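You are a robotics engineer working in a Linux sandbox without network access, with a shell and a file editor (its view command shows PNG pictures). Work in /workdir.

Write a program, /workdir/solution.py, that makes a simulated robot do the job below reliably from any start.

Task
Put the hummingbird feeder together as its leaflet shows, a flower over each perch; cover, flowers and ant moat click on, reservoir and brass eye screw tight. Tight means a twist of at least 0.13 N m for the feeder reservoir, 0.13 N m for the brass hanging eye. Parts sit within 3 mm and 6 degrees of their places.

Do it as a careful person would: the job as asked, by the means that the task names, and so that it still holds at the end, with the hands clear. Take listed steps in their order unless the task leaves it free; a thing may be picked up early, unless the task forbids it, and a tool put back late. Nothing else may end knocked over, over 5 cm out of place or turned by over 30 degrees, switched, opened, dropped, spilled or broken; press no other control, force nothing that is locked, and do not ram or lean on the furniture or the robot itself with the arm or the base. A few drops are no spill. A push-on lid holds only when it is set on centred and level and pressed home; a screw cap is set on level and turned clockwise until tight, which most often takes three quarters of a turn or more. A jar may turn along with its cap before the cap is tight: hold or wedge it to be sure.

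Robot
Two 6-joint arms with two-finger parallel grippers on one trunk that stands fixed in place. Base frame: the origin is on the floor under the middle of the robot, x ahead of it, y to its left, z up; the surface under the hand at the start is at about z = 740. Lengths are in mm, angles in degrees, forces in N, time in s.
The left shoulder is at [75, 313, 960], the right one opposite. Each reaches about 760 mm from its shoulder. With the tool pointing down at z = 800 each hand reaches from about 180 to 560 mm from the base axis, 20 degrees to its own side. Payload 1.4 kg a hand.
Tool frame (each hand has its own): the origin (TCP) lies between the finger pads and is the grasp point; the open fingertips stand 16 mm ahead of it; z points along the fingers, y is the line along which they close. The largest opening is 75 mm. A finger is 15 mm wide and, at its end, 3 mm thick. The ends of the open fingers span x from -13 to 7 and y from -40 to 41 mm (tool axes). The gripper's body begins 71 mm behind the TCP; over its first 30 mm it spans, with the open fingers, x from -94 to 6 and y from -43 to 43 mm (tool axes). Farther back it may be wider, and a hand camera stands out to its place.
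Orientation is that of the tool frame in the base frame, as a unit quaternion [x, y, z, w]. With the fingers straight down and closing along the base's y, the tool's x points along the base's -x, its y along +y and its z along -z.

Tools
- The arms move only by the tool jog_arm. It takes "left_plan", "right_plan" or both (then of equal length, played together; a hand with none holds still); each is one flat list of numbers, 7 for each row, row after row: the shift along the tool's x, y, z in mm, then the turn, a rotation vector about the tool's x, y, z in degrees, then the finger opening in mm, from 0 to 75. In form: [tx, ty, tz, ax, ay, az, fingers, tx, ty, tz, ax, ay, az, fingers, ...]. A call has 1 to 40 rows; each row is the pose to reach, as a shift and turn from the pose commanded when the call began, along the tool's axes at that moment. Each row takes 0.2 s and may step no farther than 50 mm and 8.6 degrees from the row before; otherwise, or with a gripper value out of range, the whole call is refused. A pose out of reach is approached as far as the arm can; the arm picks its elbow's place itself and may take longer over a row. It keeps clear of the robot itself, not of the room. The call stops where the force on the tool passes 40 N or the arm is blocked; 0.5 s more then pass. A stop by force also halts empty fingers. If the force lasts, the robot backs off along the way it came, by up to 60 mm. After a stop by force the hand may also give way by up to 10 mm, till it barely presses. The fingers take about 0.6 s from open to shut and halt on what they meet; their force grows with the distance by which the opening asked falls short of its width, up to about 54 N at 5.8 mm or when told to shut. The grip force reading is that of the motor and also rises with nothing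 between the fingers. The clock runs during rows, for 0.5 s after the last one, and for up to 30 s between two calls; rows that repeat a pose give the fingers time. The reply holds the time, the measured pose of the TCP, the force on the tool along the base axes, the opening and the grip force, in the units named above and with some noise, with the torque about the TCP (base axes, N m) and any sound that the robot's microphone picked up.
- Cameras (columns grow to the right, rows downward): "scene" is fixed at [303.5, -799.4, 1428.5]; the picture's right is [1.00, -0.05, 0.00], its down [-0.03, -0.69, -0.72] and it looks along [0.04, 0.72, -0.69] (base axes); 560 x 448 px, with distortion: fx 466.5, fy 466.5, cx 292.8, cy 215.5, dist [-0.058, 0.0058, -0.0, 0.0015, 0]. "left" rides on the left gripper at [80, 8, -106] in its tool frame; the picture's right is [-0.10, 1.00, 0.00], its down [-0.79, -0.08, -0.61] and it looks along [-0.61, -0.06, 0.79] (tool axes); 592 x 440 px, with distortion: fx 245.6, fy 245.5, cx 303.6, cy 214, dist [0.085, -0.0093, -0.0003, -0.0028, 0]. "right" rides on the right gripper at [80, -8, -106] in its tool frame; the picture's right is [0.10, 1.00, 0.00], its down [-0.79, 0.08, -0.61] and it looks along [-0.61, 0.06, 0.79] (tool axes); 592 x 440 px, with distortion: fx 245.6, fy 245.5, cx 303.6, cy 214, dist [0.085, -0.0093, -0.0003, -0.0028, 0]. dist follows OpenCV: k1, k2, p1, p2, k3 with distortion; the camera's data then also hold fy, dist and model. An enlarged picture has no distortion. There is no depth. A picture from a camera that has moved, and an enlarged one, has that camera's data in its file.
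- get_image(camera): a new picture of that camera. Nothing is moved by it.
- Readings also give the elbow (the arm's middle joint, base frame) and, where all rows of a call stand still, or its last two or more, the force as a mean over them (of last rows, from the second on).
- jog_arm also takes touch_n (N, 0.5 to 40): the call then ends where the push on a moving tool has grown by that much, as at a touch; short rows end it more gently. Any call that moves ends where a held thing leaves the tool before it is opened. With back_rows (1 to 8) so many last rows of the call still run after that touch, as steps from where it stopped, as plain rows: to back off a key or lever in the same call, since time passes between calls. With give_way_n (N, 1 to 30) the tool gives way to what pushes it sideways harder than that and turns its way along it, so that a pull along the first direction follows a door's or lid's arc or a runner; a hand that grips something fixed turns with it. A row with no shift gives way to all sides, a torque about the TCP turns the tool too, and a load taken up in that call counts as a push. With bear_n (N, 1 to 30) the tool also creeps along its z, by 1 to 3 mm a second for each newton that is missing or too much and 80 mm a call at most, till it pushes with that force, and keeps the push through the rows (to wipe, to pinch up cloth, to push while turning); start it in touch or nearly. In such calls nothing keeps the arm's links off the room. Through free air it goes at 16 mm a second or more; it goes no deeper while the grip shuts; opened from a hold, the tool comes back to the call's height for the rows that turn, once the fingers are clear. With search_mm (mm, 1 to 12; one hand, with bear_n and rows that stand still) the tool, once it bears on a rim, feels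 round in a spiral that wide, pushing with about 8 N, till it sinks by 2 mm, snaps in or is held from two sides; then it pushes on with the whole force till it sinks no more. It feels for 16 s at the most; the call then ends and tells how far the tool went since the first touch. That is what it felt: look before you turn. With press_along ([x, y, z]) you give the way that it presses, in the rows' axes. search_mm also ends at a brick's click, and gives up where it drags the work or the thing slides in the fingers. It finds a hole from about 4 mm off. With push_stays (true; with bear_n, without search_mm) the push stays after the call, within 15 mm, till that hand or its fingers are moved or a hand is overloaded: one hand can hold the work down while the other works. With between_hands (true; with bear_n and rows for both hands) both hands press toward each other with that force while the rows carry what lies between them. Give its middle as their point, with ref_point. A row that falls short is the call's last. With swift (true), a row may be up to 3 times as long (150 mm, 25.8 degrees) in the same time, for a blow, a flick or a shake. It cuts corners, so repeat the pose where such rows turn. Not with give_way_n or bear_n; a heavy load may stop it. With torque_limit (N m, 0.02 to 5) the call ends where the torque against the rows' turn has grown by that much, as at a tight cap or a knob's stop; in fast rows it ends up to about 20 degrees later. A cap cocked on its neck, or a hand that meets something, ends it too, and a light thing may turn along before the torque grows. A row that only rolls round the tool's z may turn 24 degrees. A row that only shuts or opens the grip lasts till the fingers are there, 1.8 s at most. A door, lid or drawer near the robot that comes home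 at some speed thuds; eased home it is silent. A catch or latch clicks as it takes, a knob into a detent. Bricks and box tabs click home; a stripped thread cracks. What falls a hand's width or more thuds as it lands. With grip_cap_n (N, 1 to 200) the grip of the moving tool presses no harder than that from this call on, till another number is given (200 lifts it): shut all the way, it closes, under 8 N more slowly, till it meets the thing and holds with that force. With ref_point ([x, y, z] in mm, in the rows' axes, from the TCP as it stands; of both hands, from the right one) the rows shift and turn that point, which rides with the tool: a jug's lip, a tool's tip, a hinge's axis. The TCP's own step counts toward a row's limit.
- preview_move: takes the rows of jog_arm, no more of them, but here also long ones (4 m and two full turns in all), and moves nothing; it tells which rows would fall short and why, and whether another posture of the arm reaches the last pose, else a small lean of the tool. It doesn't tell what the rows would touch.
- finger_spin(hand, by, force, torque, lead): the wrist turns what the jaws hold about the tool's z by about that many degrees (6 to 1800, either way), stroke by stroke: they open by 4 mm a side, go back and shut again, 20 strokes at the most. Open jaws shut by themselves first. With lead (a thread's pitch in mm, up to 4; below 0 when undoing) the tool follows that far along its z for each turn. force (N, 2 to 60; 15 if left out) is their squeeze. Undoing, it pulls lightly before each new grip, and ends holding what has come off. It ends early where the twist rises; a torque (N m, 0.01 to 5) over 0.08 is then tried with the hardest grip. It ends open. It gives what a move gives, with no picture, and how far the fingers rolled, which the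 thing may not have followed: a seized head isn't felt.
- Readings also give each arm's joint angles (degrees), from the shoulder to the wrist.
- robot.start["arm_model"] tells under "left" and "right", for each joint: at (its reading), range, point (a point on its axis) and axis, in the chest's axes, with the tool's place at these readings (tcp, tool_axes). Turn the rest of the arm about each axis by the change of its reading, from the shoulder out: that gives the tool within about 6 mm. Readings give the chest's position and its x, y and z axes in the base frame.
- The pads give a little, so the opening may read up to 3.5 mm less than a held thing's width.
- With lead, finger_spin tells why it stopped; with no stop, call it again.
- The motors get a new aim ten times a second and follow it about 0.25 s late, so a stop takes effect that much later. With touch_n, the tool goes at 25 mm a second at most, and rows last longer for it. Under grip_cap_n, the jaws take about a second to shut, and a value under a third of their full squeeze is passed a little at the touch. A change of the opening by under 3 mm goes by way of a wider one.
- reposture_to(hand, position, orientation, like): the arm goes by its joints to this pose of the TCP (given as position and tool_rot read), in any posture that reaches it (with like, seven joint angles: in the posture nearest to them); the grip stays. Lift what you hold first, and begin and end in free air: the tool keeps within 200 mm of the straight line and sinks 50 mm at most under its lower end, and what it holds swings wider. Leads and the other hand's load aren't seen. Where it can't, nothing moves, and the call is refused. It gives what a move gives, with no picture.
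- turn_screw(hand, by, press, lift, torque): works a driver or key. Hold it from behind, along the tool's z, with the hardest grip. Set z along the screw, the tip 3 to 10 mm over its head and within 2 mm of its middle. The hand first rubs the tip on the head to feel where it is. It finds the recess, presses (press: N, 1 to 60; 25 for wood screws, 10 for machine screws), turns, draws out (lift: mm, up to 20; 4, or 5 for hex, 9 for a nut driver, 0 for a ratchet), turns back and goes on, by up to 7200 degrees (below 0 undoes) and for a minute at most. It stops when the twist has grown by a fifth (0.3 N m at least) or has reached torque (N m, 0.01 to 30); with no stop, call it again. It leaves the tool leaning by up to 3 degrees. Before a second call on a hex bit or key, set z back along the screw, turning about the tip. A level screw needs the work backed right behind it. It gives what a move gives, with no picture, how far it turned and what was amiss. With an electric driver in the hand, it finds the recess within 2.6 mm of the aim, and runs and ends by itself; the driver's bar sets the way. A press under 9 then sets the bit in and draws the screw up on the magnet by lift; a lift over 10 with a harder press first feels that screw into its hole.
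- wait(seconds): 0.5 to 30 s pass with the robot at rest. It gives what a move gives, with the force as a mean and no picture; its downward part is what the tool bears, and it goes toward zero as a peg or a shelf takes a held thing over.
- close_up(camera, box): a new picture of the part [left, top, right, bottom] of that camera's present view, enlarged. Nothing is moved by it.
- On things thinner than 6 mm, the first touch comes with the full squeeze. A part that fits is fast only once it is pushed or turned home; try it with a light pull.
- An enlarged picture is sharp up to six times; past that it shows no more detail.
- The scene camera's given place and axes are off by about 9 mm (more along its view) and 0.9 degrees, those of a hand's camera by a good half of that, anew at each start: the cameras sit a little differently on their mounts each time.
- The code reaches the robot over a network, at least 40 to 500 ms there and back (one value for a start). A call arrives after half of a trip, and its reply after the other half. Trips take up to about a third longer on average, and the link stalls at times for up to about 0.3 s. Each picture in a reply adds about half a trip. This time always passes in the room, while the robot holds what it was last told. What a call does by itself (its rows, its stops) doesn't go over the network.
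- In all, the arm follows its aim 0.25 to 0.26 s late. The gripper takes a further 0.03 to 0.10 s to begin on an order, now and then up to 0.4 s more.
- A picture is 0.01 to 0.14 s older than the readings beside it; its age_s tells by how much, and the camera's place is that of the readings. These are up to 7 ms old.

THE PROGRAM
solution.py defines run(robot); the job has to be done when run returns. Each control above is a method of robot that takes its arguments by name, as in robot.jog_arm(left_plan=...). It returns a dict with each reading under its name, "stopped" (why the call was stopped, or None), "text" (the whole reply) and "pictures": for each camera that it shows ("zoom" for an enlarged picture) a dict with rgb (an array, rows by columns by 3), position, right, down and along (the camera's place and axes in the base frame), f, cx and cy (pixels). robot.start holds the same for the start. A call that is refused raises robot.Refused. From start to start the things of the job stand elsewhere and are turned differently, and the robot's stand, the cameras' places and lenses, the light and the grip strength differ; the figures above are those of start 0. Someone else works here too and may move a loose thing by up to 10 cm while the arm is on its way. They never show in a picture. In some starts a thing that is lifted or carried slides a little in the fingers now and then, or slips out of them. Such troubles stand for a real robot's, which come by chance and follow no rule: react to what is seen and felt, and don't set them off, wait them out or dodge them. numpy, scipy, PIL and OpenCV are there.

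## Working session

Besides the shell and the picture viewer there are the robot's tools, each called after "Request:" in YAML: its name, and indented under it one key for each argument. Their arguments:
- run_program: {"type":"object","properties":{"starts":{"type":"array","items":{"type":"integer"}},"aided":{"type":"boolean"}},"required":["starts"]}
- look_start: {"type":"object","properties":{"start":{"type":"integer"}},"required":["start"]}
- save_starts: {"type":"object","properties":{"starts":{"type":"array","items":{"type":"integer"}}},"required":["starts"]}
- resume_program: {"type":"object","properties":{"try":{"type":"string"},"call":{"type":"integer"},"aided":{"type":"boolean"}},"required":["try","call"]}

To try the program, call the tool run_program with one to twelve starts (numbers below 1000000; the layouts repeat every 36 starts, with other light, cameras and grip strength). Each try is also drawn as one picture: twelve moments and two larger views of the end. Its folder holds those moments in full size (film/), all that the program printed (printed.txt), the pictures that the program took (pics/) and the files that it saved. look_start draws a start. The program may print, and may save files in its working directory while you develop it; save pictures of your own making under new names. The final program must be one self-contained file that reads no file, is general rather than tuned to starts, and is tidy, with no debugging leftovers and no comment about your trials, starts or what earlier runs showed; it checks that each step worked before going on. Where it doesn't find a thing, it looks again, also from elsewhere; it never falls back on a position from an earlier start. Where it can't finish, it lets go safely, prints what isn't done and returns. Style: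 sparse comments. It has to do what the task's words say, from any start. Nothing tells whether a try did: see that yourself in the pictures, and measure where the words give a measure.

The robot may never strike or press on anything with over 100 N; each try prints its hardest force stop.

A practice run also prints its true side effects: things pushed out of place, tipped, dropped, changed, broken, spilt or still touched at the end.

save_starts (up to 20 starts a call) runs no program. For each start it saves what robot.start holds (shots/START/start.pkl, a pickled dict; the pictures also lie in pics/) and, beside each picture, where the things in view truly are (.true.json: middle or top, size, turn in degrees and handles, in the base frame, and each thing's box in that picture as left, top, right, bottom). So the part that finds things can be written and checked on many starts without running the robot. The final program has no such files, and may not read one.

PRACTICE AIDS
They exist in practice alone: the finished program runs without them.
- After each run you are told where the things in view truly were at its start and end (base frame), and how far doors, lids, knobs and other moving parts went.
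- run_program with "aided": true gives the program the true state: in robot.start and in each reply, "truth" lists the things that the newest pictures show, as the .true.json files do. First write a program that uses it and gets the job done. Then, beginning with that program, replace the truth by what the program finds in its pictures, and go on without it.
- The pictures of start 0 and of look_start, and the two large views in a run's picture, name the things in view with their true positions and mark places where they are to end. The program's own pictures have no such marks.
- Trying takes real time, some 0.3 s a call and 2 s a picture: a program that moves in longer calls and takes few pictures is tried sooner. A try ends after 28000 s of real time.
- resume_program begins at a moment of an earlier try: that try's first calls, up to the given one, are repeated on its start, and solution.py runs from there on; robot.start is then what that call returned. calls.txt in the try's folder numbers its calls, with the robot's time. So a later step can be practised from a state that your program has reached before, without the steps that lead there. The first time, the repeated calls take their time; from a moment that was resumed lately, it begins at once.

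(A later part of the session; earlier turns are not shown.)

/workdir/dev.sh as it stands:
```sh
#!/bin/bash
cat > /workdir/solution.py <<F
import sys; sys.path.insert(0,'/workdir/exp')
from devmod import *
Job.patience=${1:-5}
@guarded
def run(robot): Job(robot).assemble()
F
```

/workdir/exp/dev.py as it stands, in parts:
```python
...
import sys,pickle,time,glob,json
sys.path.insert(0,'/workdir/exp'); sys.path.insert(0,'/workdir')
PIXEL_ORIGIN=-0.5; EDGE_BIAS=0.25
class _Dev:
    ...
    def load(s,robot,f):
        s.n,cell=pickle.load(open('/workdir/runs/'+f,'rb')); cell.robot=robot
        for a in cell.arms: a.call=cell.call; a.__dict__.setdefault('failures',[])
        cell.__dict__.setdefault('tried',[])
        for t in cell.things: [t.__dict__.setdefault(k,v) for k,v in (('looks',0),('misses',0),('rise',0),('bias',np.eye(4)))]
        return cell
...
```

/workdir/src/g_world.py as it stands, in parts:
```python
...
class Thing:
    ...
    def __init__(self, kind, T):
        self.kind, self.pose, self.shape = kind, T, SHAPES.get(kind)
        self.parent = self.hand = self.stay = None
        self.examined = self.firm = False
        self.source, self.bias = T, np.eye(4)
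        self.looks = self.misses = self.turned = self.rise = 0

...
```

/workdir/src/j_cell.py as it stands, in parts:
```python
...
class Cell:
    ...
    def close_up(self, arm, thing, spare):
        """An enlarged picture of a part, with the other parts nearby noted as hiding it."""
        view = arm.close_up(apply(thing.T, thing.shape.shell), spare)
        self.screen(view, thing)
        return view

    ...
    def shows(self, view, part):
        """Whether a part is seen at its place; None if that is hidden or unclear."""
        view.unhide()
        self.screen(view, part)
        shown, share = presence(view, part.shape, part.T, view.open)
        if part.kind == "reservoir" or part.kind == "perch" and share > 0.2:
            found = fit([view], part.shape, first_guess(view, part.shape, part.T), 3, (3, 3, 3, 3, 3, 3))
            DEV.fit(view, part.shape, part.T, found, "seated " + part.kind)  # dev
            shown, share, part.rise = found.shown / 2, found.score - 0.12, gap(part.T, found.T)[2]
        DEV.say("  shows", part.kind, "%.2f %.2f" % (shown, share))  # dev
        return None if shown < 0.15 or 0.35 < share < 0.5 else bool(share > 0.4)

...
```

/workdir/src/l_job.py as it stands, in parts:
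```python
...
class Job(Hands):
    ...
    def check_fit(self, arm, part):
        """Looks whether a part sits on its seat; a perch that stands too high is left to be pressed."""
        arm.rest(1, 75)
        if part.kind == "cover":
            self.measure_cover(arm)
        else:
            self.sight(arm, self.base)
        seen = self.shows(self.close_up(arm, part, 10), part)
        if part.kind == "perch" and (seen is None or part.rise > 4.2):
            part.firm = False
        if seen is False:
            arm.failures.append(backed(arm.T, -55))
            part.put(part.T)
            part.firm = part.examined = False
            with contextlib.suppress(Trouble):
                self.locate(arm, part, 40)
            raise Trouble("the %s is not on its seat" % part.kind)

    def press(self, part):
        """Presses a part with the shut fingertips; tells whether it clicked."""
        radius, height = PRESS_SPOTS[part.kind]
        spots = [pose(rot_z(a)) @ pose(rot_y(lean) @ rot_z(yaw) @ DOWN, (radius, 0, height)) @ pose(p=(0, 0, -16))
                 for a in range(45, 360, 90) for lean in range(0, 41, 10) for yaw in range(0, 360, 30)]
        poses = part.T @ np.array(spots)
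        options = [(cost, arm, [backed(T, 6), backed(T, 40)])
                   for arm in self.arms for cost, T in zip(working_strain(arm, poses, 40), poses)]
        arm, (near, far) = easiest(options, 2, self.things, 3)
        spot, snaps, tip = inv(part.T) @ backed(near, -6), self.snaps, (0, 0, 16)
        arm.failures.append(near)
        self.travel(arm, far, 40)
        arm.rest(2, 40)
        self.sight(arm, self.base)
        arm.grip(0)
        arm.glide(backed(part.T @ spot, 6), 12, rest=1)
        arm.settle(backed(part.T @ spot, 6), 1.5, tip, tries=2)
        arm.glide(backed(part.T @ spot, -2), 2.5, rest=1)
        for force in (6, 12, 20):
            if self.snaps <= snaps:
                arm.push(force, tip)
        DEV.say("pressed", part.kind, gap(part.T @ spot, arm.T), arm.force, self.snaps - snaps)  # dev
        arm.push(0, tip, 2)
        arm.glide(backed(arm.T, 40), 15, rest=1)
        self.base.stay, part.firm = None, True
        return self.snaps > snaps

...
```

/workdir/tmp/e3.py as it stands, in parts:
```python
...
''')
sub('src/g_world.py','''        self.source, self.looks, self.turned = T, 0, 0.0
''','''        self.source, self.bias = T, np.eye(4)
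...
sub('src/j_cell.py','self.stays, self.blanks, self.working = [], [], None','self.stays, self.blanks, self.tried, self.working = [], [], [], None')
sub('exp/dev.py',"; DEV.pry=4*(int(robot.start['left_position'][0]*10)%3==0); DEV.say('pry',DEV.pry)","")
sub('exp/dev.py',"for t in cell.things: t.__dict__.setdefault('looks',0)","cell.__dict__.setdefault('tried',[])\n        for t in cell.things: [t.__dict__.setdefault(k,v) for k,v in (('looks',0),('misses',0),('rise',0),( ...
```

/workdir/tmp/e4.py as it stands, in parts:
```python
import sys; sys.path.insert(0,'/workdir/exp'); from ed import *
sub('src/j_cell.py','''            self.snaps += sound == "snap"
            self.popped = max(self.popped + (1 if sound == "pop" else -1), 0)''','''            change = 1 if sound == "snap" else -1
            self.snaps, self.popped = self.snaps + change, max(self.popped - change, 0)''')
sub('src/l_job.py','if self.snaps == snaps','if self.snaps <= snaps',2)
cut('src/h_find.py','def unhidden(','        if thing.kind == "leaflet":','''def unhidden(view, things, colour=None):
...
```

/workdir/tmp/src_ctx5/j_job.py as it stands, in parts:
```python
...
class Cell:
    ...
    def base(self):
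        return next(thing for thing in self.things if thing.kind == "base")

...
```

```bash
cd /workdir; cat > tmp/e5.py <<'E'
import sys; sys.path.insert(0,'/workdir/exp'); from ed import *
sub('src/j_cell.py','''            shown, share, part.rise = found.shown / 2, found.score - 0.12, gap(part.T, found.T)[2]
''','''            shown, share = found.shown / 2, found.score - 0.12
            if part.kind == "perch" and found.shown > 0.3 and (found.score < 0.85 or gap(part.T, found.T)[2] > 4.2):
                part.firm = part.pressed
''')
sub('src/j_cell.py','"""Whether a part is seen at its place; None if that is hidden or unclear."""','"""Whether a part is seen at its place; None if that is hidden or unclear. A perch askew is noted for pressing."""')
sub('src/g_world.py','self.examined = self.firm = False','self.examined = self.firm = self.pressed = False')
sub('src/g_world.py','self.turned = self.rise = 0','self.turned = 0')
sub('src/l_job.py','''        seen = self.shows(self.close_up(arm, part, 10), part)
        if part.kind == "perch" and (seen is None or part.rise > 4.2):
            part.firm = False
        if seen is False:
''','''        if self.shows(self.close_up(arm, part, 10), part) is False:
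''')
sub('src/l_job.py','''        """Looks whether a part sits on its seat; a perch that stands too high is left to be pressed."""
''','')
sub('src/l_job.py','self.base.stay, part.firm = None, True','self.base.stay, part.firm, part.pressed = None, True, True')
sub('exp/dev.py',"('rise',0)","('pressed',False)")
E
python3 tmp/e5.py; ./dev.sh 7
```

```text
(no output)
```

Request:
run_program:
  starts: [36,38,43,46]
  aided: true

```text
start 36: the program ran to its end; ended at 2564 s after 1680 calls; force stops 0; side effects: none; picture: runs/046_start36/film.png
truly, at the start (base frame, mm): feeder base middle [455.0, 12.0, 754.0], turned -98.0 degrees; perch middle [417.0, -461.0, 747.0], turned -153.0 degrees; perch middle [553.0, -342.0, 751.0], turned -111.0 degrees; perch middle [298.0, -255.0, 747.0], turned -45.0 degrees; perch middle [314.0, -77.0, 747.0], turned 137.0 degrees; rubber gasket middle [425.0, 442.0, 743.0], turned 1.0 degrees; feeder cover middle [389.0, 254.0, 756.0], turned -96.0 degrees; feeder flower middle [561.0, 170.0, 750.0], turned -179.0 degrees; feeder flower middle [319.0, 38.0, 750.0], turned -5.0 degrees; feeder flower middle [286.0, -321.0, 750.0], turned 4.0 degrees; feeder flower middle [330.0, -395.0, 750.0], turned 65.0 degrees; feeder reservoir middle [623.0, 357.0, 802.0], turned 103.0 degrees; ant moat middle [308.0, 459.0, 761.0], turned -8.0 degrees; brass hanging eye middle [726.0, 315.0, 761.0], turned 99.0 degrees; drying board middle [455.0, -259.0, 749.0], turned -89.0 degrees; bottle stand middle [535.0, 250.0, 748.0], turned -90.0 degrees
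truly, at the end (base frame, mm): feeder base middle [356.0, 122.0, 754.0], turned -93.0 degrees; perch middle [361.0, 206.0, 757.0], turned 87.0 degrees; perch middle [271.0, 127.0, 757.0], turned 177.0 degrees; perch middle [441.0, 116.0, 757.0], turned -3.0 degrees; perch middle [351.0, 37.0, 757.0], turned -93.0 degrees; rubber gasket middle [355.0, 122.0, 778.0], turned -75.0 degrees; feeder cover middle [356.0, 122.0, 778.0], turned 175.0 degrees; feeder flower middle [397.0, 118.0, 775.0], turned -74.0 degrees; feeder flower middle [315.0, 125.0, 775.0], turned 105.0 degrees; feeder flower middle [352.0, 81.0, 775.0], turned 153.0 degrees; feeder flower middle [359.0, 163.0, 776.0], turned -78.0 degrees; feeder reservoir middle [356.0, 122.0, 843.0], turned 6.0 degrees; ant moat middle [356.0, 122.0, 917.0], turned -143.0 degrees; brass hanging eye middle [726.0, 315.0, 761.0], turned 99.0 degrees; drying board middle [457.0, -260.0, 749.0], turned -89.0 degrees; bottle stand middle [535.0, 250.0, 748.0], turned -90.0 degrees
Starting over from a new look: the perch did not find its hole
Starting over from a new look: the perch did not find its hole
Starting over from a new look: the flower slipped out of the fingers
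Starting over from a new look: the base is not where it was
Starting over from a new look: the eye is not where it was
Starting over from a new look: the eye is not where it was
Starting over from a new look: the eye is not where it was
Not done: eye
end 1680 calls 2563 s, cpu 325

start 38: the program ran to its end; ended at 1322 s after 1154 calls; force stops 0; side effects: none; picture: runs/046_start38/film.png
truly, at the start (base frame, mm): feeder base middle [399.0, -27.0, 754.0], turned 66.0 degrees; perch middle [565.0, -408.0, 747.0], turned -91.0 degrees; perch middle [552.0, -41.0, 747.0], turned 116.0 degrees; perch middle [542.0, -276.0, 747.0], turned 133.0 degrees; perch middle [579.0, -129.0, 747.0], turned -7.0 degrees; rubber gasket middle [309.0, 425.0, 743.0], turned 139.0 degrees; feeder cover middle [317.0, 239.0, 756.0], turned 83.0 degrees; feeder flower middle [557.0, -173.0, 750.0], turned -1.0 degrees; feeder flower middle [242.0, -329.0, 750.0], turned -103.0 degrees; feeder flower middle [255.0, -271.0, 750.0], turned -109.0 degrees; feeder flower middle [283.0, -448.0, 750.0], turned 124.0 degrees; feeder reservoir middle [477.0, 274.0, 802.0], turned 94.0 degrees; ant moat middle [554.0, 328.0, 761.0], turned 96.0 degrees; brass hanging eye middle [260.0, 338.0, 761.0], turned -144.0 degrees; bottle stand middle [485.0, 200.0, 748.0], turned -90.0 degrees; drying board middle [395.0, -285.0, 749.0], turned -90.0 degrees
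truly, at the end (base frame, mm): feeder base middle [328.0, 18.0, 754.0], turned 22.0 degrees; perch middle [296.0, 97.0, 757.0], turned 112.0 degrees; perch middle [407.0, 50.0, 757.0], turned 22.0 degrees; perch middle [249.0, -14.0, 757.0], turned -158.0 degrees; perch middle [360.0, -60.0, 757.0], turned -68.0 degrees; rubber gasket middle [328.0, 18.0, 778.0], turned 74.0 degrees; feeder cover middle [328.0, 18.0, 778.0], turned 23.0 degrees; feeder flower middle [344.0, -19.0, 775.0], turned 162.0 degrees; feeder flower middle [290.0, 3.0, 775.0], turned -168.0 degrees; feeder flower middle [312.0, 56.0, 775.0], turned -57.0 degrees; feeder flower middle [366.0, 34.0, 775.0], turned -167.0 degrees; feeder reservoir middle [328.0, 18.0, 843.0], turned -3.0 degrees; ant moat middle [328.0, 18.0, 917.0], turned 19.0 degrees; brass hanging eye middle [328.0, 18.0, 951.0], turned -168.0 degrees; drying board middle [395.0, -285.0, 749.0], turned -90.0 degrees; bottle stand middle [485.0, 200.0, 748.0], turned -90.0 degrees
Starting over from a new look: no hand can turn the eye here
The feeder is assembled.
end 1154 calls 1322 s, cpu 152

start 43: the program ran to its end; ended at 1337 s after 1023 calls; force stops 0; side effects: none; picture: runs/046_start43/film.png
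truly, at the start (base frame, mm): feeder base middle [488.0, -39.0, 754.0], turned 168.0 degrees; perch middle [483.0, -171.0, 747.0], turned 122.0 degrees; perch middle [333.0, -74.0, 747.0], turned 34.0 degrees; perch middle [308.0, -216.0, 747.0], turned -63.0 degrees; perch middle [298.0, -435.0, 747.0], turned 127.0 degrees; rubber gasket middle [291.0, -11.0, 743.0], turned 139.0 degrees; feeder cover middle [285.0, 142.0, 756.0], turned -37.0 degrees; feeder flower middle [232.0, -52.0, 750.0], turned -39.0 degrees; feeder flower middle [386.0, -171.0, 750.0], turned -113.0 degrees; feeder flower middle [553.0, -167.0, 750.0], turned 3.0 degrees; feeder flower middle [580.0, -385.0, 749.0], turned 86.0 degrees; feeder reservoir middle [304.0, 337.0, 802.0], turned 31.0 degrees; ant moat middle [412.0, 383.0, 761.0], turned -37.0 degrees; brass hanging eye middle [423.0, 297.0, 761.0], turned 143.0 degrees; bottle stand middle [485.0, 150.0, 748.0], turned -90.0 degrees; drying board middle [488.0, -348.0, 749.0], turned -102.0 degrees
truly, at the end (base frame, mm): feeder base middle [336.0, 150.0, 754.0], turned -139.0 degrees; perch middle [391.0, 86.0, 757.0], turned -49.0 degrees; perch middle [280.0, 214.0, 757.0], turned 131.0 degrees; perch middle [271.0, 95.0, 757.0], turned -139.0 degrees; perch middle [400.0, 206.0, 757.0], turned 41.0 degrees; rubber gasket middle [336.0, 150.0, 778.0], turned 134.0 degrees; feeder cover middle [336.0, 150.0, 778.0], turned -48.0 degrees; feeder flower middle [366.0, 178.0, 776.0], turned -28.0 degrees; feeder flower middle [363.0, 120.0, 775.0], turned 162.0 degrees; feeder flower middle [305.0, 123.0, 775.0], turned -88.0 degrees; feeder flower middle [308.0, 181.0, 775.0], turned 62.0 degrees; feeder reservoir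 middle [336.0, 150.0, 843.0], turned 153.0 degrees; ant moat middle [336.0, 150.0, 917.0], turned -91.0 degrees; brass hanging eye middle [336.0, 150.0, 951.0], turned 117.0 degrees; drying board middle [488.0, -348.0, 749.0], turned -102.0 degrees
Starting over from a new look: the flower is not where it was
The feeder is assembled.
end 1023 calls 1337 s, cpu 160

start 46: the program ran to its end; ended at 1591 s after 1233 calls; force stops 0; side effects: none; picture: runs/046_start46/film.png
truly, at the start (base frame, mm): feeder base middle [357.0, -62.0, 754.0], turned 29.0 degrees; perch middle [341.0, -381.0, 747.0], turned 104.0 degrees; perch middle [311.0, -289.0, 747.0], turned -128.0 degrees; perch middle [492.0, -519.0, 751.0], turned 169.0 degrees; perch middle [244.0, -348.0, 747.0], turned -174.0 degrees; rubber gasket middle [479.0, 332.0, 743.0], turned -58.0 degrees; feeder cover middle [328.0, 152.0, 756.0], turned -76.0 degrees; feeder flower middle [523.0, 5.0, 750.0], turned -129.0 degrees; feeder flower middle [247.0, -286.0, 750.0], turned -167.0 degrees; feeder flower middle [536.0, -71.0, 750.0], turned -159.0 degrees; feeder flower middle [428.0, -451.0, 757.0], turned -100.0 degrees; feeder reservoir middle [308.0, 302.0, 802.0], turned 42.0 degrees; ant moat middle [600.0, 249.0, 761.0], turned -33.0 degrees; brass hanging eye middle [508.0, 68.0, 761.0], turned -33.0 degrees; drying board middle [488.0, -367.0, 749.0], turned -100.0 degrees; bottle stand middle [485.0, 150.0, 748.0], turned -90.0 degrees
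truly, at the end (base frame, mm): feeder base middle [323.0, -3.0, 754.0], turned 28.0 degrees; perch middle [398.0, 37.0, 757.0], turned 28.0 degrees; perch middle [248.0, -42.0, 757.0], turned -152.0 degrees; perch middle [284.0, 73.0, 757.0], turned 118.0 degrees; perch middle [362.0, -78.0, 757.0], turned -62.0 degrees; rubber gasket middle [323.0, -3.0, 778.0], turned -134.0 degrees; feeder cover middle [323.0, -3.0, 778.0], turned -63.0 degrees; feeder flower middle [360.0, 16.0, 775.0], turned -163.0 degrees; feeder flower middle [305.0, 34.0, 775.0], turned -113.0 degrees; feeder flower middle [342.0, -39.0, 775.0], turned -134.0 degrees; feeder flower middle [286.0, -21.0, 775.0], turned -43.0 degrees; feeder reservoir middle [323.0, -3.0, 843.0], turned -31.0 degrees; ant moat middle [323.0, -3.0, 917.0], turned -82.0 degrees; brass hanging eye middle [323.0, -3.0, 954.0], turned -130.0 degrees; drying board middle [488.0, -366.0, 749.0], turned -100.0 degrees
Starting over from a new look: the base is not where it was
Starting over from a new look: the base is not where it was
Starting over from a new look: the base is not where it was
Starting over from a new look: the base is not where it was
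Starting over from a new look: the base is not where it was
Starting over from a new look: the base is not where it was
Starting over from a new look: the base is not where it was
Not done: eye
end 1233 calls 1591 s, cpu 207
```

```bash
cd /workdir && ls runs | tail -8 && for r in 046_start36 046_start46; do echo == $r; grep -n TROUBLE runs/$r/say.txt; done; wc -l src/*.py
```

```text
045_start4
045_start5
045_start6
045_start7
046_start36
046_start38
046_start43
046_start46
== 046_start36
170:[427 614s 56c] TROUBLE the perch did not find its hole enter:123 < fit_part:163 < step:364 < assemble:403
255:[662 959s 83c] TROUBLE the perch did not find its hole enter:123 < fit_part:163 < step:364 < assemble:403
499:[1092 1584s 153c] TROUBLE the flower slipped out of the fingers call:38 < jump:104 < travel:53 < enter:98 < fit_part:163 < step:364
586:[1237 1799s 188c] TROUBLE the base is not where it was locate:158 < sight:92 < enter:102 < fit_part:163 < step:364 < assemble:403
766:[1596 2419s 282c] TROUBLE the eye is not where it was locate:158 < examine:189 < fetch:128 < fit_part:159 < step:364 < assemble:403
793:[1637 2491s 305c] TROUBLE the eye is not where it was locate:158 < examine:189 < fetch:128 < fit_part:159 < step:364 < assemble:403
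823:[1678 2558s 325c] TROUBLE the eye is not where it was locate:158 < examine:189 < fetch:128 < fit_part:159 < step:364 < assemble:403
== 046_start46
463:[959 1235s 129c] TROUBLE the base is not where it was locate:158 < sight:92 < regrip:261 < tighten:316 < step:363 < assemble:403
486:[1005 1294s 142c] TROUBLE the base is not where it was locate:158 < sight:92 < regrip:261 < tighten:316 < step:363 < assemble:403
509:[1050 1352s 154c] TROUBLE the base is not where it was locate:158 < sight:92 < regrip:261 < tighten:316 < step:363 < assemble:403
532:[1095 1410s 167c] TROUBLE the base is not where it was locate:158 < sight:92 < regrip:261 < tighten:316 < step:363 < assemble:403
555:[1141 1469s 181c] TROUBLE the base is not where it was locate:158 < sight:92 < regrip:261 < tighten:316 < step:363 < assemble:403
578:[1186 1528s 194c] TROUBLE the base is not where it was locate:158 < sight:92 < regrip:261 < tighten:316 < step:363 < assemble:403
601:[1231 1586s 207c] TROUBLE the base is not where it was locate:158 < sight:92 < regrip:261 < tighten:316 < step:363 < assemble:403
   105 src/a_geom.py
   121 src/b_mesh.py
   120 src/c_parts.py
   234 src/d_vision.py
    66 src/e_kin.py
   245 src/f_arm.py
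   113 src/g_world.py
   276 src/h_find.py
   387 src/i_plan.py
   337 src/j_cell.py
   185 src/k_hands.py
   418 src/l_job.py
  2607 total
```

```bash
cd /workdir && cat src/l_job.py
```

```text
# ---------------------------------------------------------------- the job

# How deep a part must sink to have found its hole, the push that it may need for that, and those that take it home.
FITS = {"cover": (4, 0, (5, 10, 16)), "perch": (4, 0, (2, 5, 9)), "flower": (3.5, 8, (12, 18, 25)), "gasket": (0, 0, ()),
        "reservoir": (3, 0, ()), "moat": (3, 0, (6, 12, 18)), "eye": (2, 0, ())}
# A thread's pitch, its whole turn, the push and the twist that tighten it, and the opening between strokes.
Thread = collections.namedtuple("Thread", "pitch turn force twist opening")
THREADS = {"reservoir": Thread(3.4, 735, 14, 0.2, 75), "eye": Thread(1.1, 1065, 14, 0.18, 58)}
# Where a fingertip may press a part home: radius and height.
PRESS_SPOTS = {"cover": (44, 12.5), "moat": (25, 34), "flower": (0, 18), "perch": (0, 13.8)}


def about(axis, angle, T, pitch=0.0):
    """T screwed about the z of a pose."""
    return axis @ pose(rot_z(angle), (0, 0, pitch * angle / 360)) @ inv(axis) @ T


class Search:
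    """The errors with which a part may be seen against its hole, largest along the camera's ray, and their weights."""

    def __init__(self, ray):
        random, n = np.random.default_rng(0), 8000
        self.errors = 0.5 * random.normal(size=(n, 3)) + 1.3 * random.normal(size=(n, 1)) * unit(ray)
        self.errors *= random.choice([1, 1, 1, 2.5], (n, 1))
        self.weights = np.ones(n)

    @property
    def rise(self):
        return np.average(self.errors[:, 2], weights=self.weights)

    def aim(self):
        chance = np.histogram2d(*-self.errors[:, :2].T, 49, [(-6.125, 6.125)] * 2, weights=self.weights)[0]
        return (np.array(divmod(np.argmax(cv2.GaussianBlur(chance, (0, 0), 2.8)), 49)) - 24) / 4

    def missed(self, landed, ledge):
        """Notes where the foot came to rest, from the middle of the hole's rim. Toward a ledge it rests higher."""
        truly = landed + self.errors
        self.weights *= 1 - 0.88 * np.exp(-norm(truly[:, :2], axis=1) ** 4)
        self.weights *= np.exp(-(truly[:, 2] + 0.4 - 4.1 * (truly @ ledge > 2.6)) ** 2 / 1.3) + 0.06


class Job(Hands):
    """The steps of the leaflet."""

    known, unease, patience = False, 0, 12

    def sight_seat(self, arm, parent, reach):
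        """Sights the base and, far above it, the moat as well."""
        self.sight(arm, self.base, reach)
        if parent.kind == "moat":
            view = self.close_up(arm, parent, 10)
            found = fit([view], parent.shape, parent.T, 3, (3, 3, 0.7, 0.5, 0.5, 1))
            DEV.fit(view, parent.shape, parent.T, found, "top")  # dev
            if found.score > 0.6:
                parent.put(shifted(parent.T, (found.T - parent.T)[:3, 3] * (1, 1, 0)), parent.parent)

    def land(self, arm, offset):
        """Lowers the load until it stops or is in its hole. Returns where it stopped, or None if it went in."""
        part = arm.load
        deep, force, _ = FITS[part.kind]
        DEV.path = [offset()]  # dev
        for _ in range(4):
            before = offset()
            if before[2] > 0:
                arm.dip(before[2] + 1.5, part.foot)
            else:
                arm.glide(raised(arm.T, min(-deep - 2 - before[2], -2)), 2, rest=1)
            DEV.path.append(offset())  # dev
            if offset()[2] < 0.5 - deep or offset()[2] > before[2] - 0.7:
                break
        landed = np.r_[before[:2], offset()[2]]
        if force and offset()[2] > -deep:
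            arm.push(force, apply(inv(arm.T), part.foot))
            DEV.path.append(offset())  # dev
        return landed if deep and offset()[2] > 0.5 - deep else None

    def has_slid(self, arm):
        part, pose_before, foot = arm.load, arm.load.pose, arm.load.foot
        if self.check_hold(arm) and norm(part.foot - foot) > 1.3:
            return True
        part.pose = pose_before
        return False

    def enter(self, arm, parent, seat):
        """Starts the load into its hole. After a miss it lifts a little and lands on the likeliest spot left."""
        part, entry = arm.load, ENTRY[arm.load.kind]
        ledge = -(parent.T @ seat)[:3, 0] * (part.kind == "perch")

        def hand_at(height, aside=(0, 0)):
            return shifted(parent.T @ seat, (*aside, entry + height)) @ inv(part.pose)

        def tip():
            return apply(inv(arm.T), part.foot)

        def offset():
            return part.foot - apply(hand_at(-search.rise), tip())

        self.travel(arm, self.above(arm, hand_at(6), 26))
        arm.rest(2)
        if not self.check_hold(arm):
            raise Trouble("the %s is not seen in the fingers" % part.kind)
        self.sight(arm, self.base)
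        arm.glide(hand_at(5), 10, rest=1)
        arm.settle(hand_at(4.5), 1.5, tip(), tries=3)
        for attempt in range(18):
            afresh = attempt == 0 or attempt % 3 == 2 and self.has_slid(arm)
            if afresh or not self.track(arm):
                self.sight_seat(arm, parent, 3)
            if afresh:
                search = Search(part.foot - (arm.T @ arm.eye)[:3, 3])
            arm.settle(hand_at(-search.rise, search.aim()), 0.35, tip(), tries=6, rise=0)
            self.base.stay = None
            landed = self.land(arm, offset)
            DEV.say("peck", part.kind, search.aim(), "rise %.1f" % search.rise, *DEV.path, "F", arm.force)  # dev
            if landed is None:
                return
            search.missed(landed - UP * search.rise, ledge)
            rim = max(offset()[2], 0)
            for _ in range(3):
                if offset()[2] < rim + 1.5:
                    arm.dip(offset()[2] - rim - 3, part.foot)
        arm.failures.append(arm.T)
        raise Trouble("the %s did not find its hole" % part.kind)

    def free_seats(self, kind):
        return [seat for seat in SEATS[kind][1] if all(norm((part.pose - seat)[:2, 3]) > 9 for part in self.fitted(kind))]

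    def drive(self, arm, parent, seat):
        """Takes the load from the mouth of its hole to its seat, or onto its thread. Tells whether it got there."""
        part, snaps = arm.load, self.snaps
        left = THREADS[part.kind].pitch * THREADS[part.kind].turn / 360 if part.kind in THREADS else 0
        arm.glide(raised(arm.T, (parent.T @ seat - part.T)[2, 3] + left - 1), 3, rest=1)
        DEV.say("down", gap(parent.T @ seat, part.T), arm.force)  # dev
        if left:
            self.base.put(shifted(self.base.T, (part.T - parent.T @ seat)[:3, 3] * (1, 1, 0)))
            return True
        for force in FITS[part.kind][2]:
            if self.snaps <= snaps and (part.kind != "perch" or (part.T - parent.T @ seat)[2, 3] > 1.2):
                arm.push(force, part.pose[:3, 3])
                DEV.say("push", force, gap(parent.T @ seat, part.T), arm.force, self.snaps - snaps)  # dev
        if self.snaps > snaps:
            return True
        seen = self.check_hold(arm)
        self.sight_seat(arm, parent, 4)
        miss = gap(parent.T @ seat, part.T)
        DEV.say("home?", seen, miss)  # dev
        return seen and norm(miss[:2]) < 4.5 and miss[2] < 4 and norm(miss[3:5]) < 10

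    def fit_part(self, kind):
        """Takes a loose part of a kind, puts it on a free seat and checks that it sits there."""
        if not self.loose(kind):
            raise Trouble("no loose %s is in sight" % kind)
        part = min(self.loose(kind), key=lambda part: norm(part.middle - self.base.middle)
                   + 1000 * sum(norm(part.middle - spot) < 25 for spot in self.tried))
        self.tried.append(part.middle)
        parent = next(thing for thing in self.things if thing.kind == SEATS[kind][0])
        seats = [seat @ pose(rot_z(a)) for seat in self.free_seats(kind) for a in range(0, 360, TURN_STEPS[kind])]
        DEV.say("=====", kind)  # dev
        arm, goal = self.fetch(part, raised(parent.T @ np.array(seats), ENTRY[kind] * (kind == "gasket")))
        seat = min(seats, key=lambda seat: norm(gap(parent.T @ seat, goal)))
        snaps = self.snaps
        for tries_left in (2, 1, 0):
            self.enter(arm, parent, seat)
            if kind == "gasket" or self.snaps > snaps or self.drive(arm, parent, seat) or not tries_left:
                break
            arm.push(0, (0, 0, 0), 2)
            arm.glide(self.above(arm, arm.T, 22), 5, rest=1)
        arm.load = None
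        part.parent, part.hand, part.pose = parent, None, seat
        part.firm = kind in ("perch", "gasket") or kind in PRESS_SPOTS and self.snaps > snaps
        if kind in THREADS:
            return self.tighten(part, arm)
        if kind == "cover":
            self.seat_cover(part, COVER_LEAD)
        self.let_go(arm, {"cover": 20, "moat": 18}.get(kind, 10))
        self.withdraw(arm)
        self.check_fit(arm, part)

    def check_fit(self, arm, part):
        arm.rest(1, 75)
        if part.kind == "cover":
            self.measure_cover(arm)
        else:
            self.sight(arm, self.base)
        if self.shows(self.close_up(arm, part, 10), part) is False:
            arm.failures.append(backed(arm.T, -55))
            part.put(part.T)
            part.firm = part.examined = False
            with contextlib.suppress(Trouble):
                self.locate(arm, part, 40)
            raise Trouble("the %s is not on its seat" % part.kind)

    def press(self, part):
        """Presses a part with the shut fingertips; tells whether it clicked."""
        radius, height = PRESS_SPOTS[part.kind]
        spots = [pose(rot_z(a)) @ pose(rot_y(lean) @ rot_z(yaw) @ DOWN, (radius, 0, height)) @ pose(p=(0, 0, -16))
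                 for a in range(45, 360, 90) for lean in range(0, 41, 10) for yaw in range(0, 360, 30)]
        poses = part.T @ np.array(spots)
        options = [(cost, arm, [backed(T, 6), backed(T, 40)])
                   for arm in self.arms for cost, T in zip(working_strain(arm, poses, 40), poses)]
        arm, (near, far) = easiest(options, 2, self.things, 3)
        spot, snaps, tip = inv(part.T) @ backed(near, -6), self.snaps, (0, 0, 16)
        arm.failures.append(near)
        self.travel(arm, far, 40)
        arm.rest(2, 40)
        self.sight(arm, self.base)
        arm.grip(0)
        arm.glide(backed(part.T @ spot, 6), 12, rest=1)
        arm.settle(backed(part.T @ spot, 6), 1.5, tip, tries=2)
        arm.glide(backed(part.T @ spot, -2), 2.5, rest=1)
        for force in (6, 12, 20):
            if self.snaps <= snaps:
                arm.push(force, tip)
        DEV.say("pressed", part.kind, gap(part.T @ spot, arm.T), arm.force, self.snaps - snaps)  # dev
        arm.push(0, tip, 2)
        arm.glide(backed(arm.T, 40), 15, rest=1)
        self.base.stay, part.firm, part.pressed = None, True, True
        return self.snaps > snaps

    def secure(self):
        """Presses home whatever was heard to come loose."""
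        for part in self.fitted("cover") + self.fitted("moat") + self.fitted("cover") + self.fitted("flower"):
            if self.popped:
                with contextlib.suppress(Stuck):
                    self.press(part)
        self.popped = 0

    def span(self, arm, axis, T):
        """How far an arm can turn clockwise about an axis from a pose."""
        poses = np.array([about(axis, -a, T) for a in range(0, 271, 10)])
        others = [thing for thing in self.things if thing.root is not self.base]
        fair = (arm.angles(poses)[1] > 4) & (np.abs(np.diff(arm.angles(poses[[0, *range(28)]])[0][:, 5])) < 40)
        count = np.argmin(np.r_[fair, False])
        while count > 1 and room(poses[:count:2], 60, others) < 12:
            count -= 2
        return 10 * (count - 1)

    def regrip(self, part, arm):
        """Takes a threaded part from above, as far back as the wrist goes. Without an arm at it, one comes first."""
        holds = [grasp for grasp in grasps(part.kind) if grasp.lean == -10 and not grasp.cost]
        holds = [grasp for grasp in holds if grasp.width == min(hold.width for hold in holds)]
        span, hand, grasp = max(((self.span(hand, part.T, part.T @ grasp.T), hand, grasp)
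                                 for hand in ([arm] if arm else self.arms) for grasp in holds), key=lambda entry: entry[0])
        if span < 30:
            raise Trouble("no hand can turn the %s here" % part.kind)
        opening, there, swung = THREADS[part.kind].opening, part.T @ grasp.T, False
        if arm:
            now = arm.T
            turn = (heading(there[:, 1]) - heading(now[:, 1])) % 360
            for by in (turn, turn - 360):
                way = [between(about(part.T, by * k, now), about(part.T, by * (k - 1), there), k)
                       for k in np.linspace(0, 1, int(abs(by) / 8) + 8)[1:]]
                q, spare = arm.angles(np.array(way))
                if not swung and spare.min() > 2 and np.abs(np.diff(q, axis=0)).max() < 30:
                    swung = arm.follow(way, rest=1)
            if not swung:
                self.withdraw(arm)
        if not swung:
            self.travel(hand, way_out(hand, there, opening, self.things), opening)
            hand.rest(3, opening)
            self.sight(hand, self.base)
            hand.glide(part.T @ grasp.T, 12, rest=1)
        self.sight_seat(hand, part.parent, 3)
        hand.settle(part.T @ grasp.T, 1.0, tries=3)
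        hand.grip(0)
        DEV.say("regrip", part.kind, "span", span, "width %.1f of %.1f" % (hand.width, grasp.width), bool(swung))  # dev
        if abs(hand.width + 0.8 - grasp.width) > 4:
            raise Trouble("the %s is not between the fingers" % part.kind)
        return hand

    def stroke(self, arm, part, most, pace, force):
        """Bears down on a threaded part and turns it clockwise; tells how far, and whether the twist stopped it."""
        pitch, twist = THREADS[part.kind].pitch, THREADS[part.kind].twist
        axis, tip = part.T, apply(inv(arm.T), part.T[:3, 3])
        arm.push(force, tip)
        start = arm.T
        angles = np.arange(pace, min(self.span(arm, axis, start), most) + 1, pace)
        stopped = len(angles) and arm.follow([about(axis, -a, start, pitch) for a in angles], rest=1, force=force,
                                             tip=tip, torque_limit=twist)["stopped"]
        turned = (heading(start[:, 1]) - heading(arm.T[:, 1]) + 30) % 360 - 30
        DEV.say("stroke", part.kind, "%.0f of %s" % (turned, angles[-1:]), bool(stopped), arm.force, arm.torque)  # dev
        part.pose = part.pose @ pose(rot_z(-turned))
        part.turned += turned
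        self.base.stay = None
        return turned, bool(stopped)

    def straighten_cover(self, arm, eye):
        """By the tight eye in the fingers, eases the cover loose, turns it back and clicks it on again."""
        start, tip = arm.T, apply(inv(arm.T), eye.T[:3, 3])
        for aside in (2, -2, 4, -4):
            if not self.popped:
                arm.push(14, tip)
                arm.follow([shifted(arm.T, aside * unit(start[:3, 1] * (1, 1, 0)))], rest=2, force=14, tip=tip)
                DEV.say("pry", aside, gap(start, arm.T), arm.force, self.popped)  # dev
        arm.push(0, tip, 2)
        arm.glide(raised(start, 3), 1, rest=1)
        for _ in range(4):
            self.base.stay = None
            turn = self.measure_cover(arm)
            if not self.popped or abs(turn) < 1.2:
                break
            arm.follow([about(eye.T, -a, arm.T) for a in np.linspace(0, turn, int(abs(turn) / 2) + 3)[1:]], rest=2)
        arm.glide(raised(arm.T, start[2, 3] - arm.T[2, 3] - 1), 1.5, rest=1)
        for force in (4, 8):
            if self.popped:
                arm.push(force, tip)
        arm.push(0, tip, 2)
        DEV.say("straightened", self.popped)  # dev

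    def tighten(self, part, arm=None):
        """Screws a part home stroke by stroke, until the twist keeps stopping the hand.

        While the thread runs freely the hand is light, so as not to lever the cover off, and it only nudges the eye round.
        For the rest of the way it bears down, so that the table keeps the base from turning.
        """
        arm, thread, stops = arm or self.regrip(part, None), THREADS[part.kind], 0
        for _ in range(14):
            free = thread.turn - 60 - part.turned
            loosely = free > 15 and part.turned > 60 and arm.width < 10
            if loosely:
                arm.grip(arm.width + 5)
            if free < 15 or self.stroke(arm, part, free, 7, 0 if loosely else 2)[1] and not loosely:
                force, stopped = thread.force + np.clip(-free / 30 - 5, 0, 10), True
                while stopped and not part.firm:
                    turned, stopped = self.stroke(arm, part, 130, 3 if stops == 0 else 2, force)
                    stops = stopped * (1 + stops * (turned < 12))
                    part.firm = stops >= (2 if part.turned > thread.turn - 25 else 5)
            arm.push(0, (0, 0, 0), 2)
            held = part.T
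            self.sight(arm, self.base, 8)
            part.put(pose(held[:3, :3], part.T[:3, 3]), part.parent)
            if part.firm and part.kind == "eye" and abs(self.measure_cover(arm)) > 2.2:
                self.straighten_cover(arm, part)
            arm.grip(thread.opening)
            DEV.say("turned %.0f" % part.turned, part.firm)  # dev
            if part.firm or self.popped:
                return self.withdraw(arm)
            arm = self.regrip(part, arm)
        raise Trouble("the %s does not come tight" % part.kind)

    def undone(self):
        """The kinds of parts that are not all firmly in place, in the leaflet's order."""
        return [kind for kind in ORDER if sum(part.firm for part in self.fitted(kind)) < COUNTS[kind]]

    def arrange(self, kind):
        """Moves the feeder if the next parts are better fitted with it elsewhere."""
        early, late = self.loose("cover", "perch", "flower"), self.loose("gasket", "reservoir", "moat", "eye")
        seats, unease, self.unease = self.free_seats("perch"), self.unease, 0
        if kind not in ("cover", "perch", "flower"):
            self.move_base(15, lambda poses: screwing_costs(self.arms, poses, late))
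        elif unease or kind != "flower":
            self.move_base(90 if len(seats) in (0, 4) else 360, lambda poses: trimming_costs(self.arms, poses, early, seats)
                           + np.minimum(screwing_costs(self.arms, poses, late), DETOUR + 4), unease)

    def step(self):
        """Does the next thing that is to be done."""
        if self.popped:
            return self.secure()
        kind = self.undone()[0]
        self.arrange(kind)
        for part in self.fitted(kind):
            if not part.firm:
                return self.tighten(part) if kind in THREADS else self.press(part)
        self.fit_part(kind)

    def clear_hands(self):
        """Sets down what is held, opens the fingers and takes the arm away."""
        arm = self.working
        if arm is not None:
            if arm.load is not None:
                with contextlib.suppress(Blocked):
                    arm.push(0, (0, 0, 0), 2)
                    arm.glide(self.above(arm, arm.T, 30), 10)
                self.set_aside(arm)
            else:
                if arm.opening < 2:
                    self.let_go(arm, 18)
                with contextlib.suppress(Blocked):
                    self.withdraw(arm)
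            self.park(arm)

    def inspect(self):
        """Looks the finished feeder over from two sides."""
        turns = []
        for side in (-75, 75):
            arm = self.visit(self.arms, apply(self.base.T, (0, 0, 60)), 330, side)
            self.audit(arm)
            turns.append(self.measure_cover(arm))
        DEV.say("final cover", turns)  # dev
        if abs(np.mean(turns)) > 3.3 and not self.undone():
            self.fitted("eye")[0].firm = False
            raise Trouble("the flowers are not over the perches")

    def assemble(self):
        troubles = 0
        while troubles < self.patience:
            try:
                if not self.known:
                    self.clear_hands()
                    self.survey()
                    self.known = True
                while self.popped or self.undone():
                    self.step()
                    DEV.save(self)  # dev
                self.inspect()
                if not self.undone():
                    break
            except Trouble as trouble:
                print("Starting over from a new look:", trouble)
                DEV.trouble(self, trouble)  # dev
                troubles, self.known, self.unease = troubles + 1, False, 12 if isinstance(trouble, Stuck) else 0.1
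        with contextlib.suppress(Trouble):
            self.clear_hands()
        print("Not done: " + ", ".join(self.undone()) if self.undone() else "The feeder is assembled.")


def run(robot):
    Job(robot).assemble()
```

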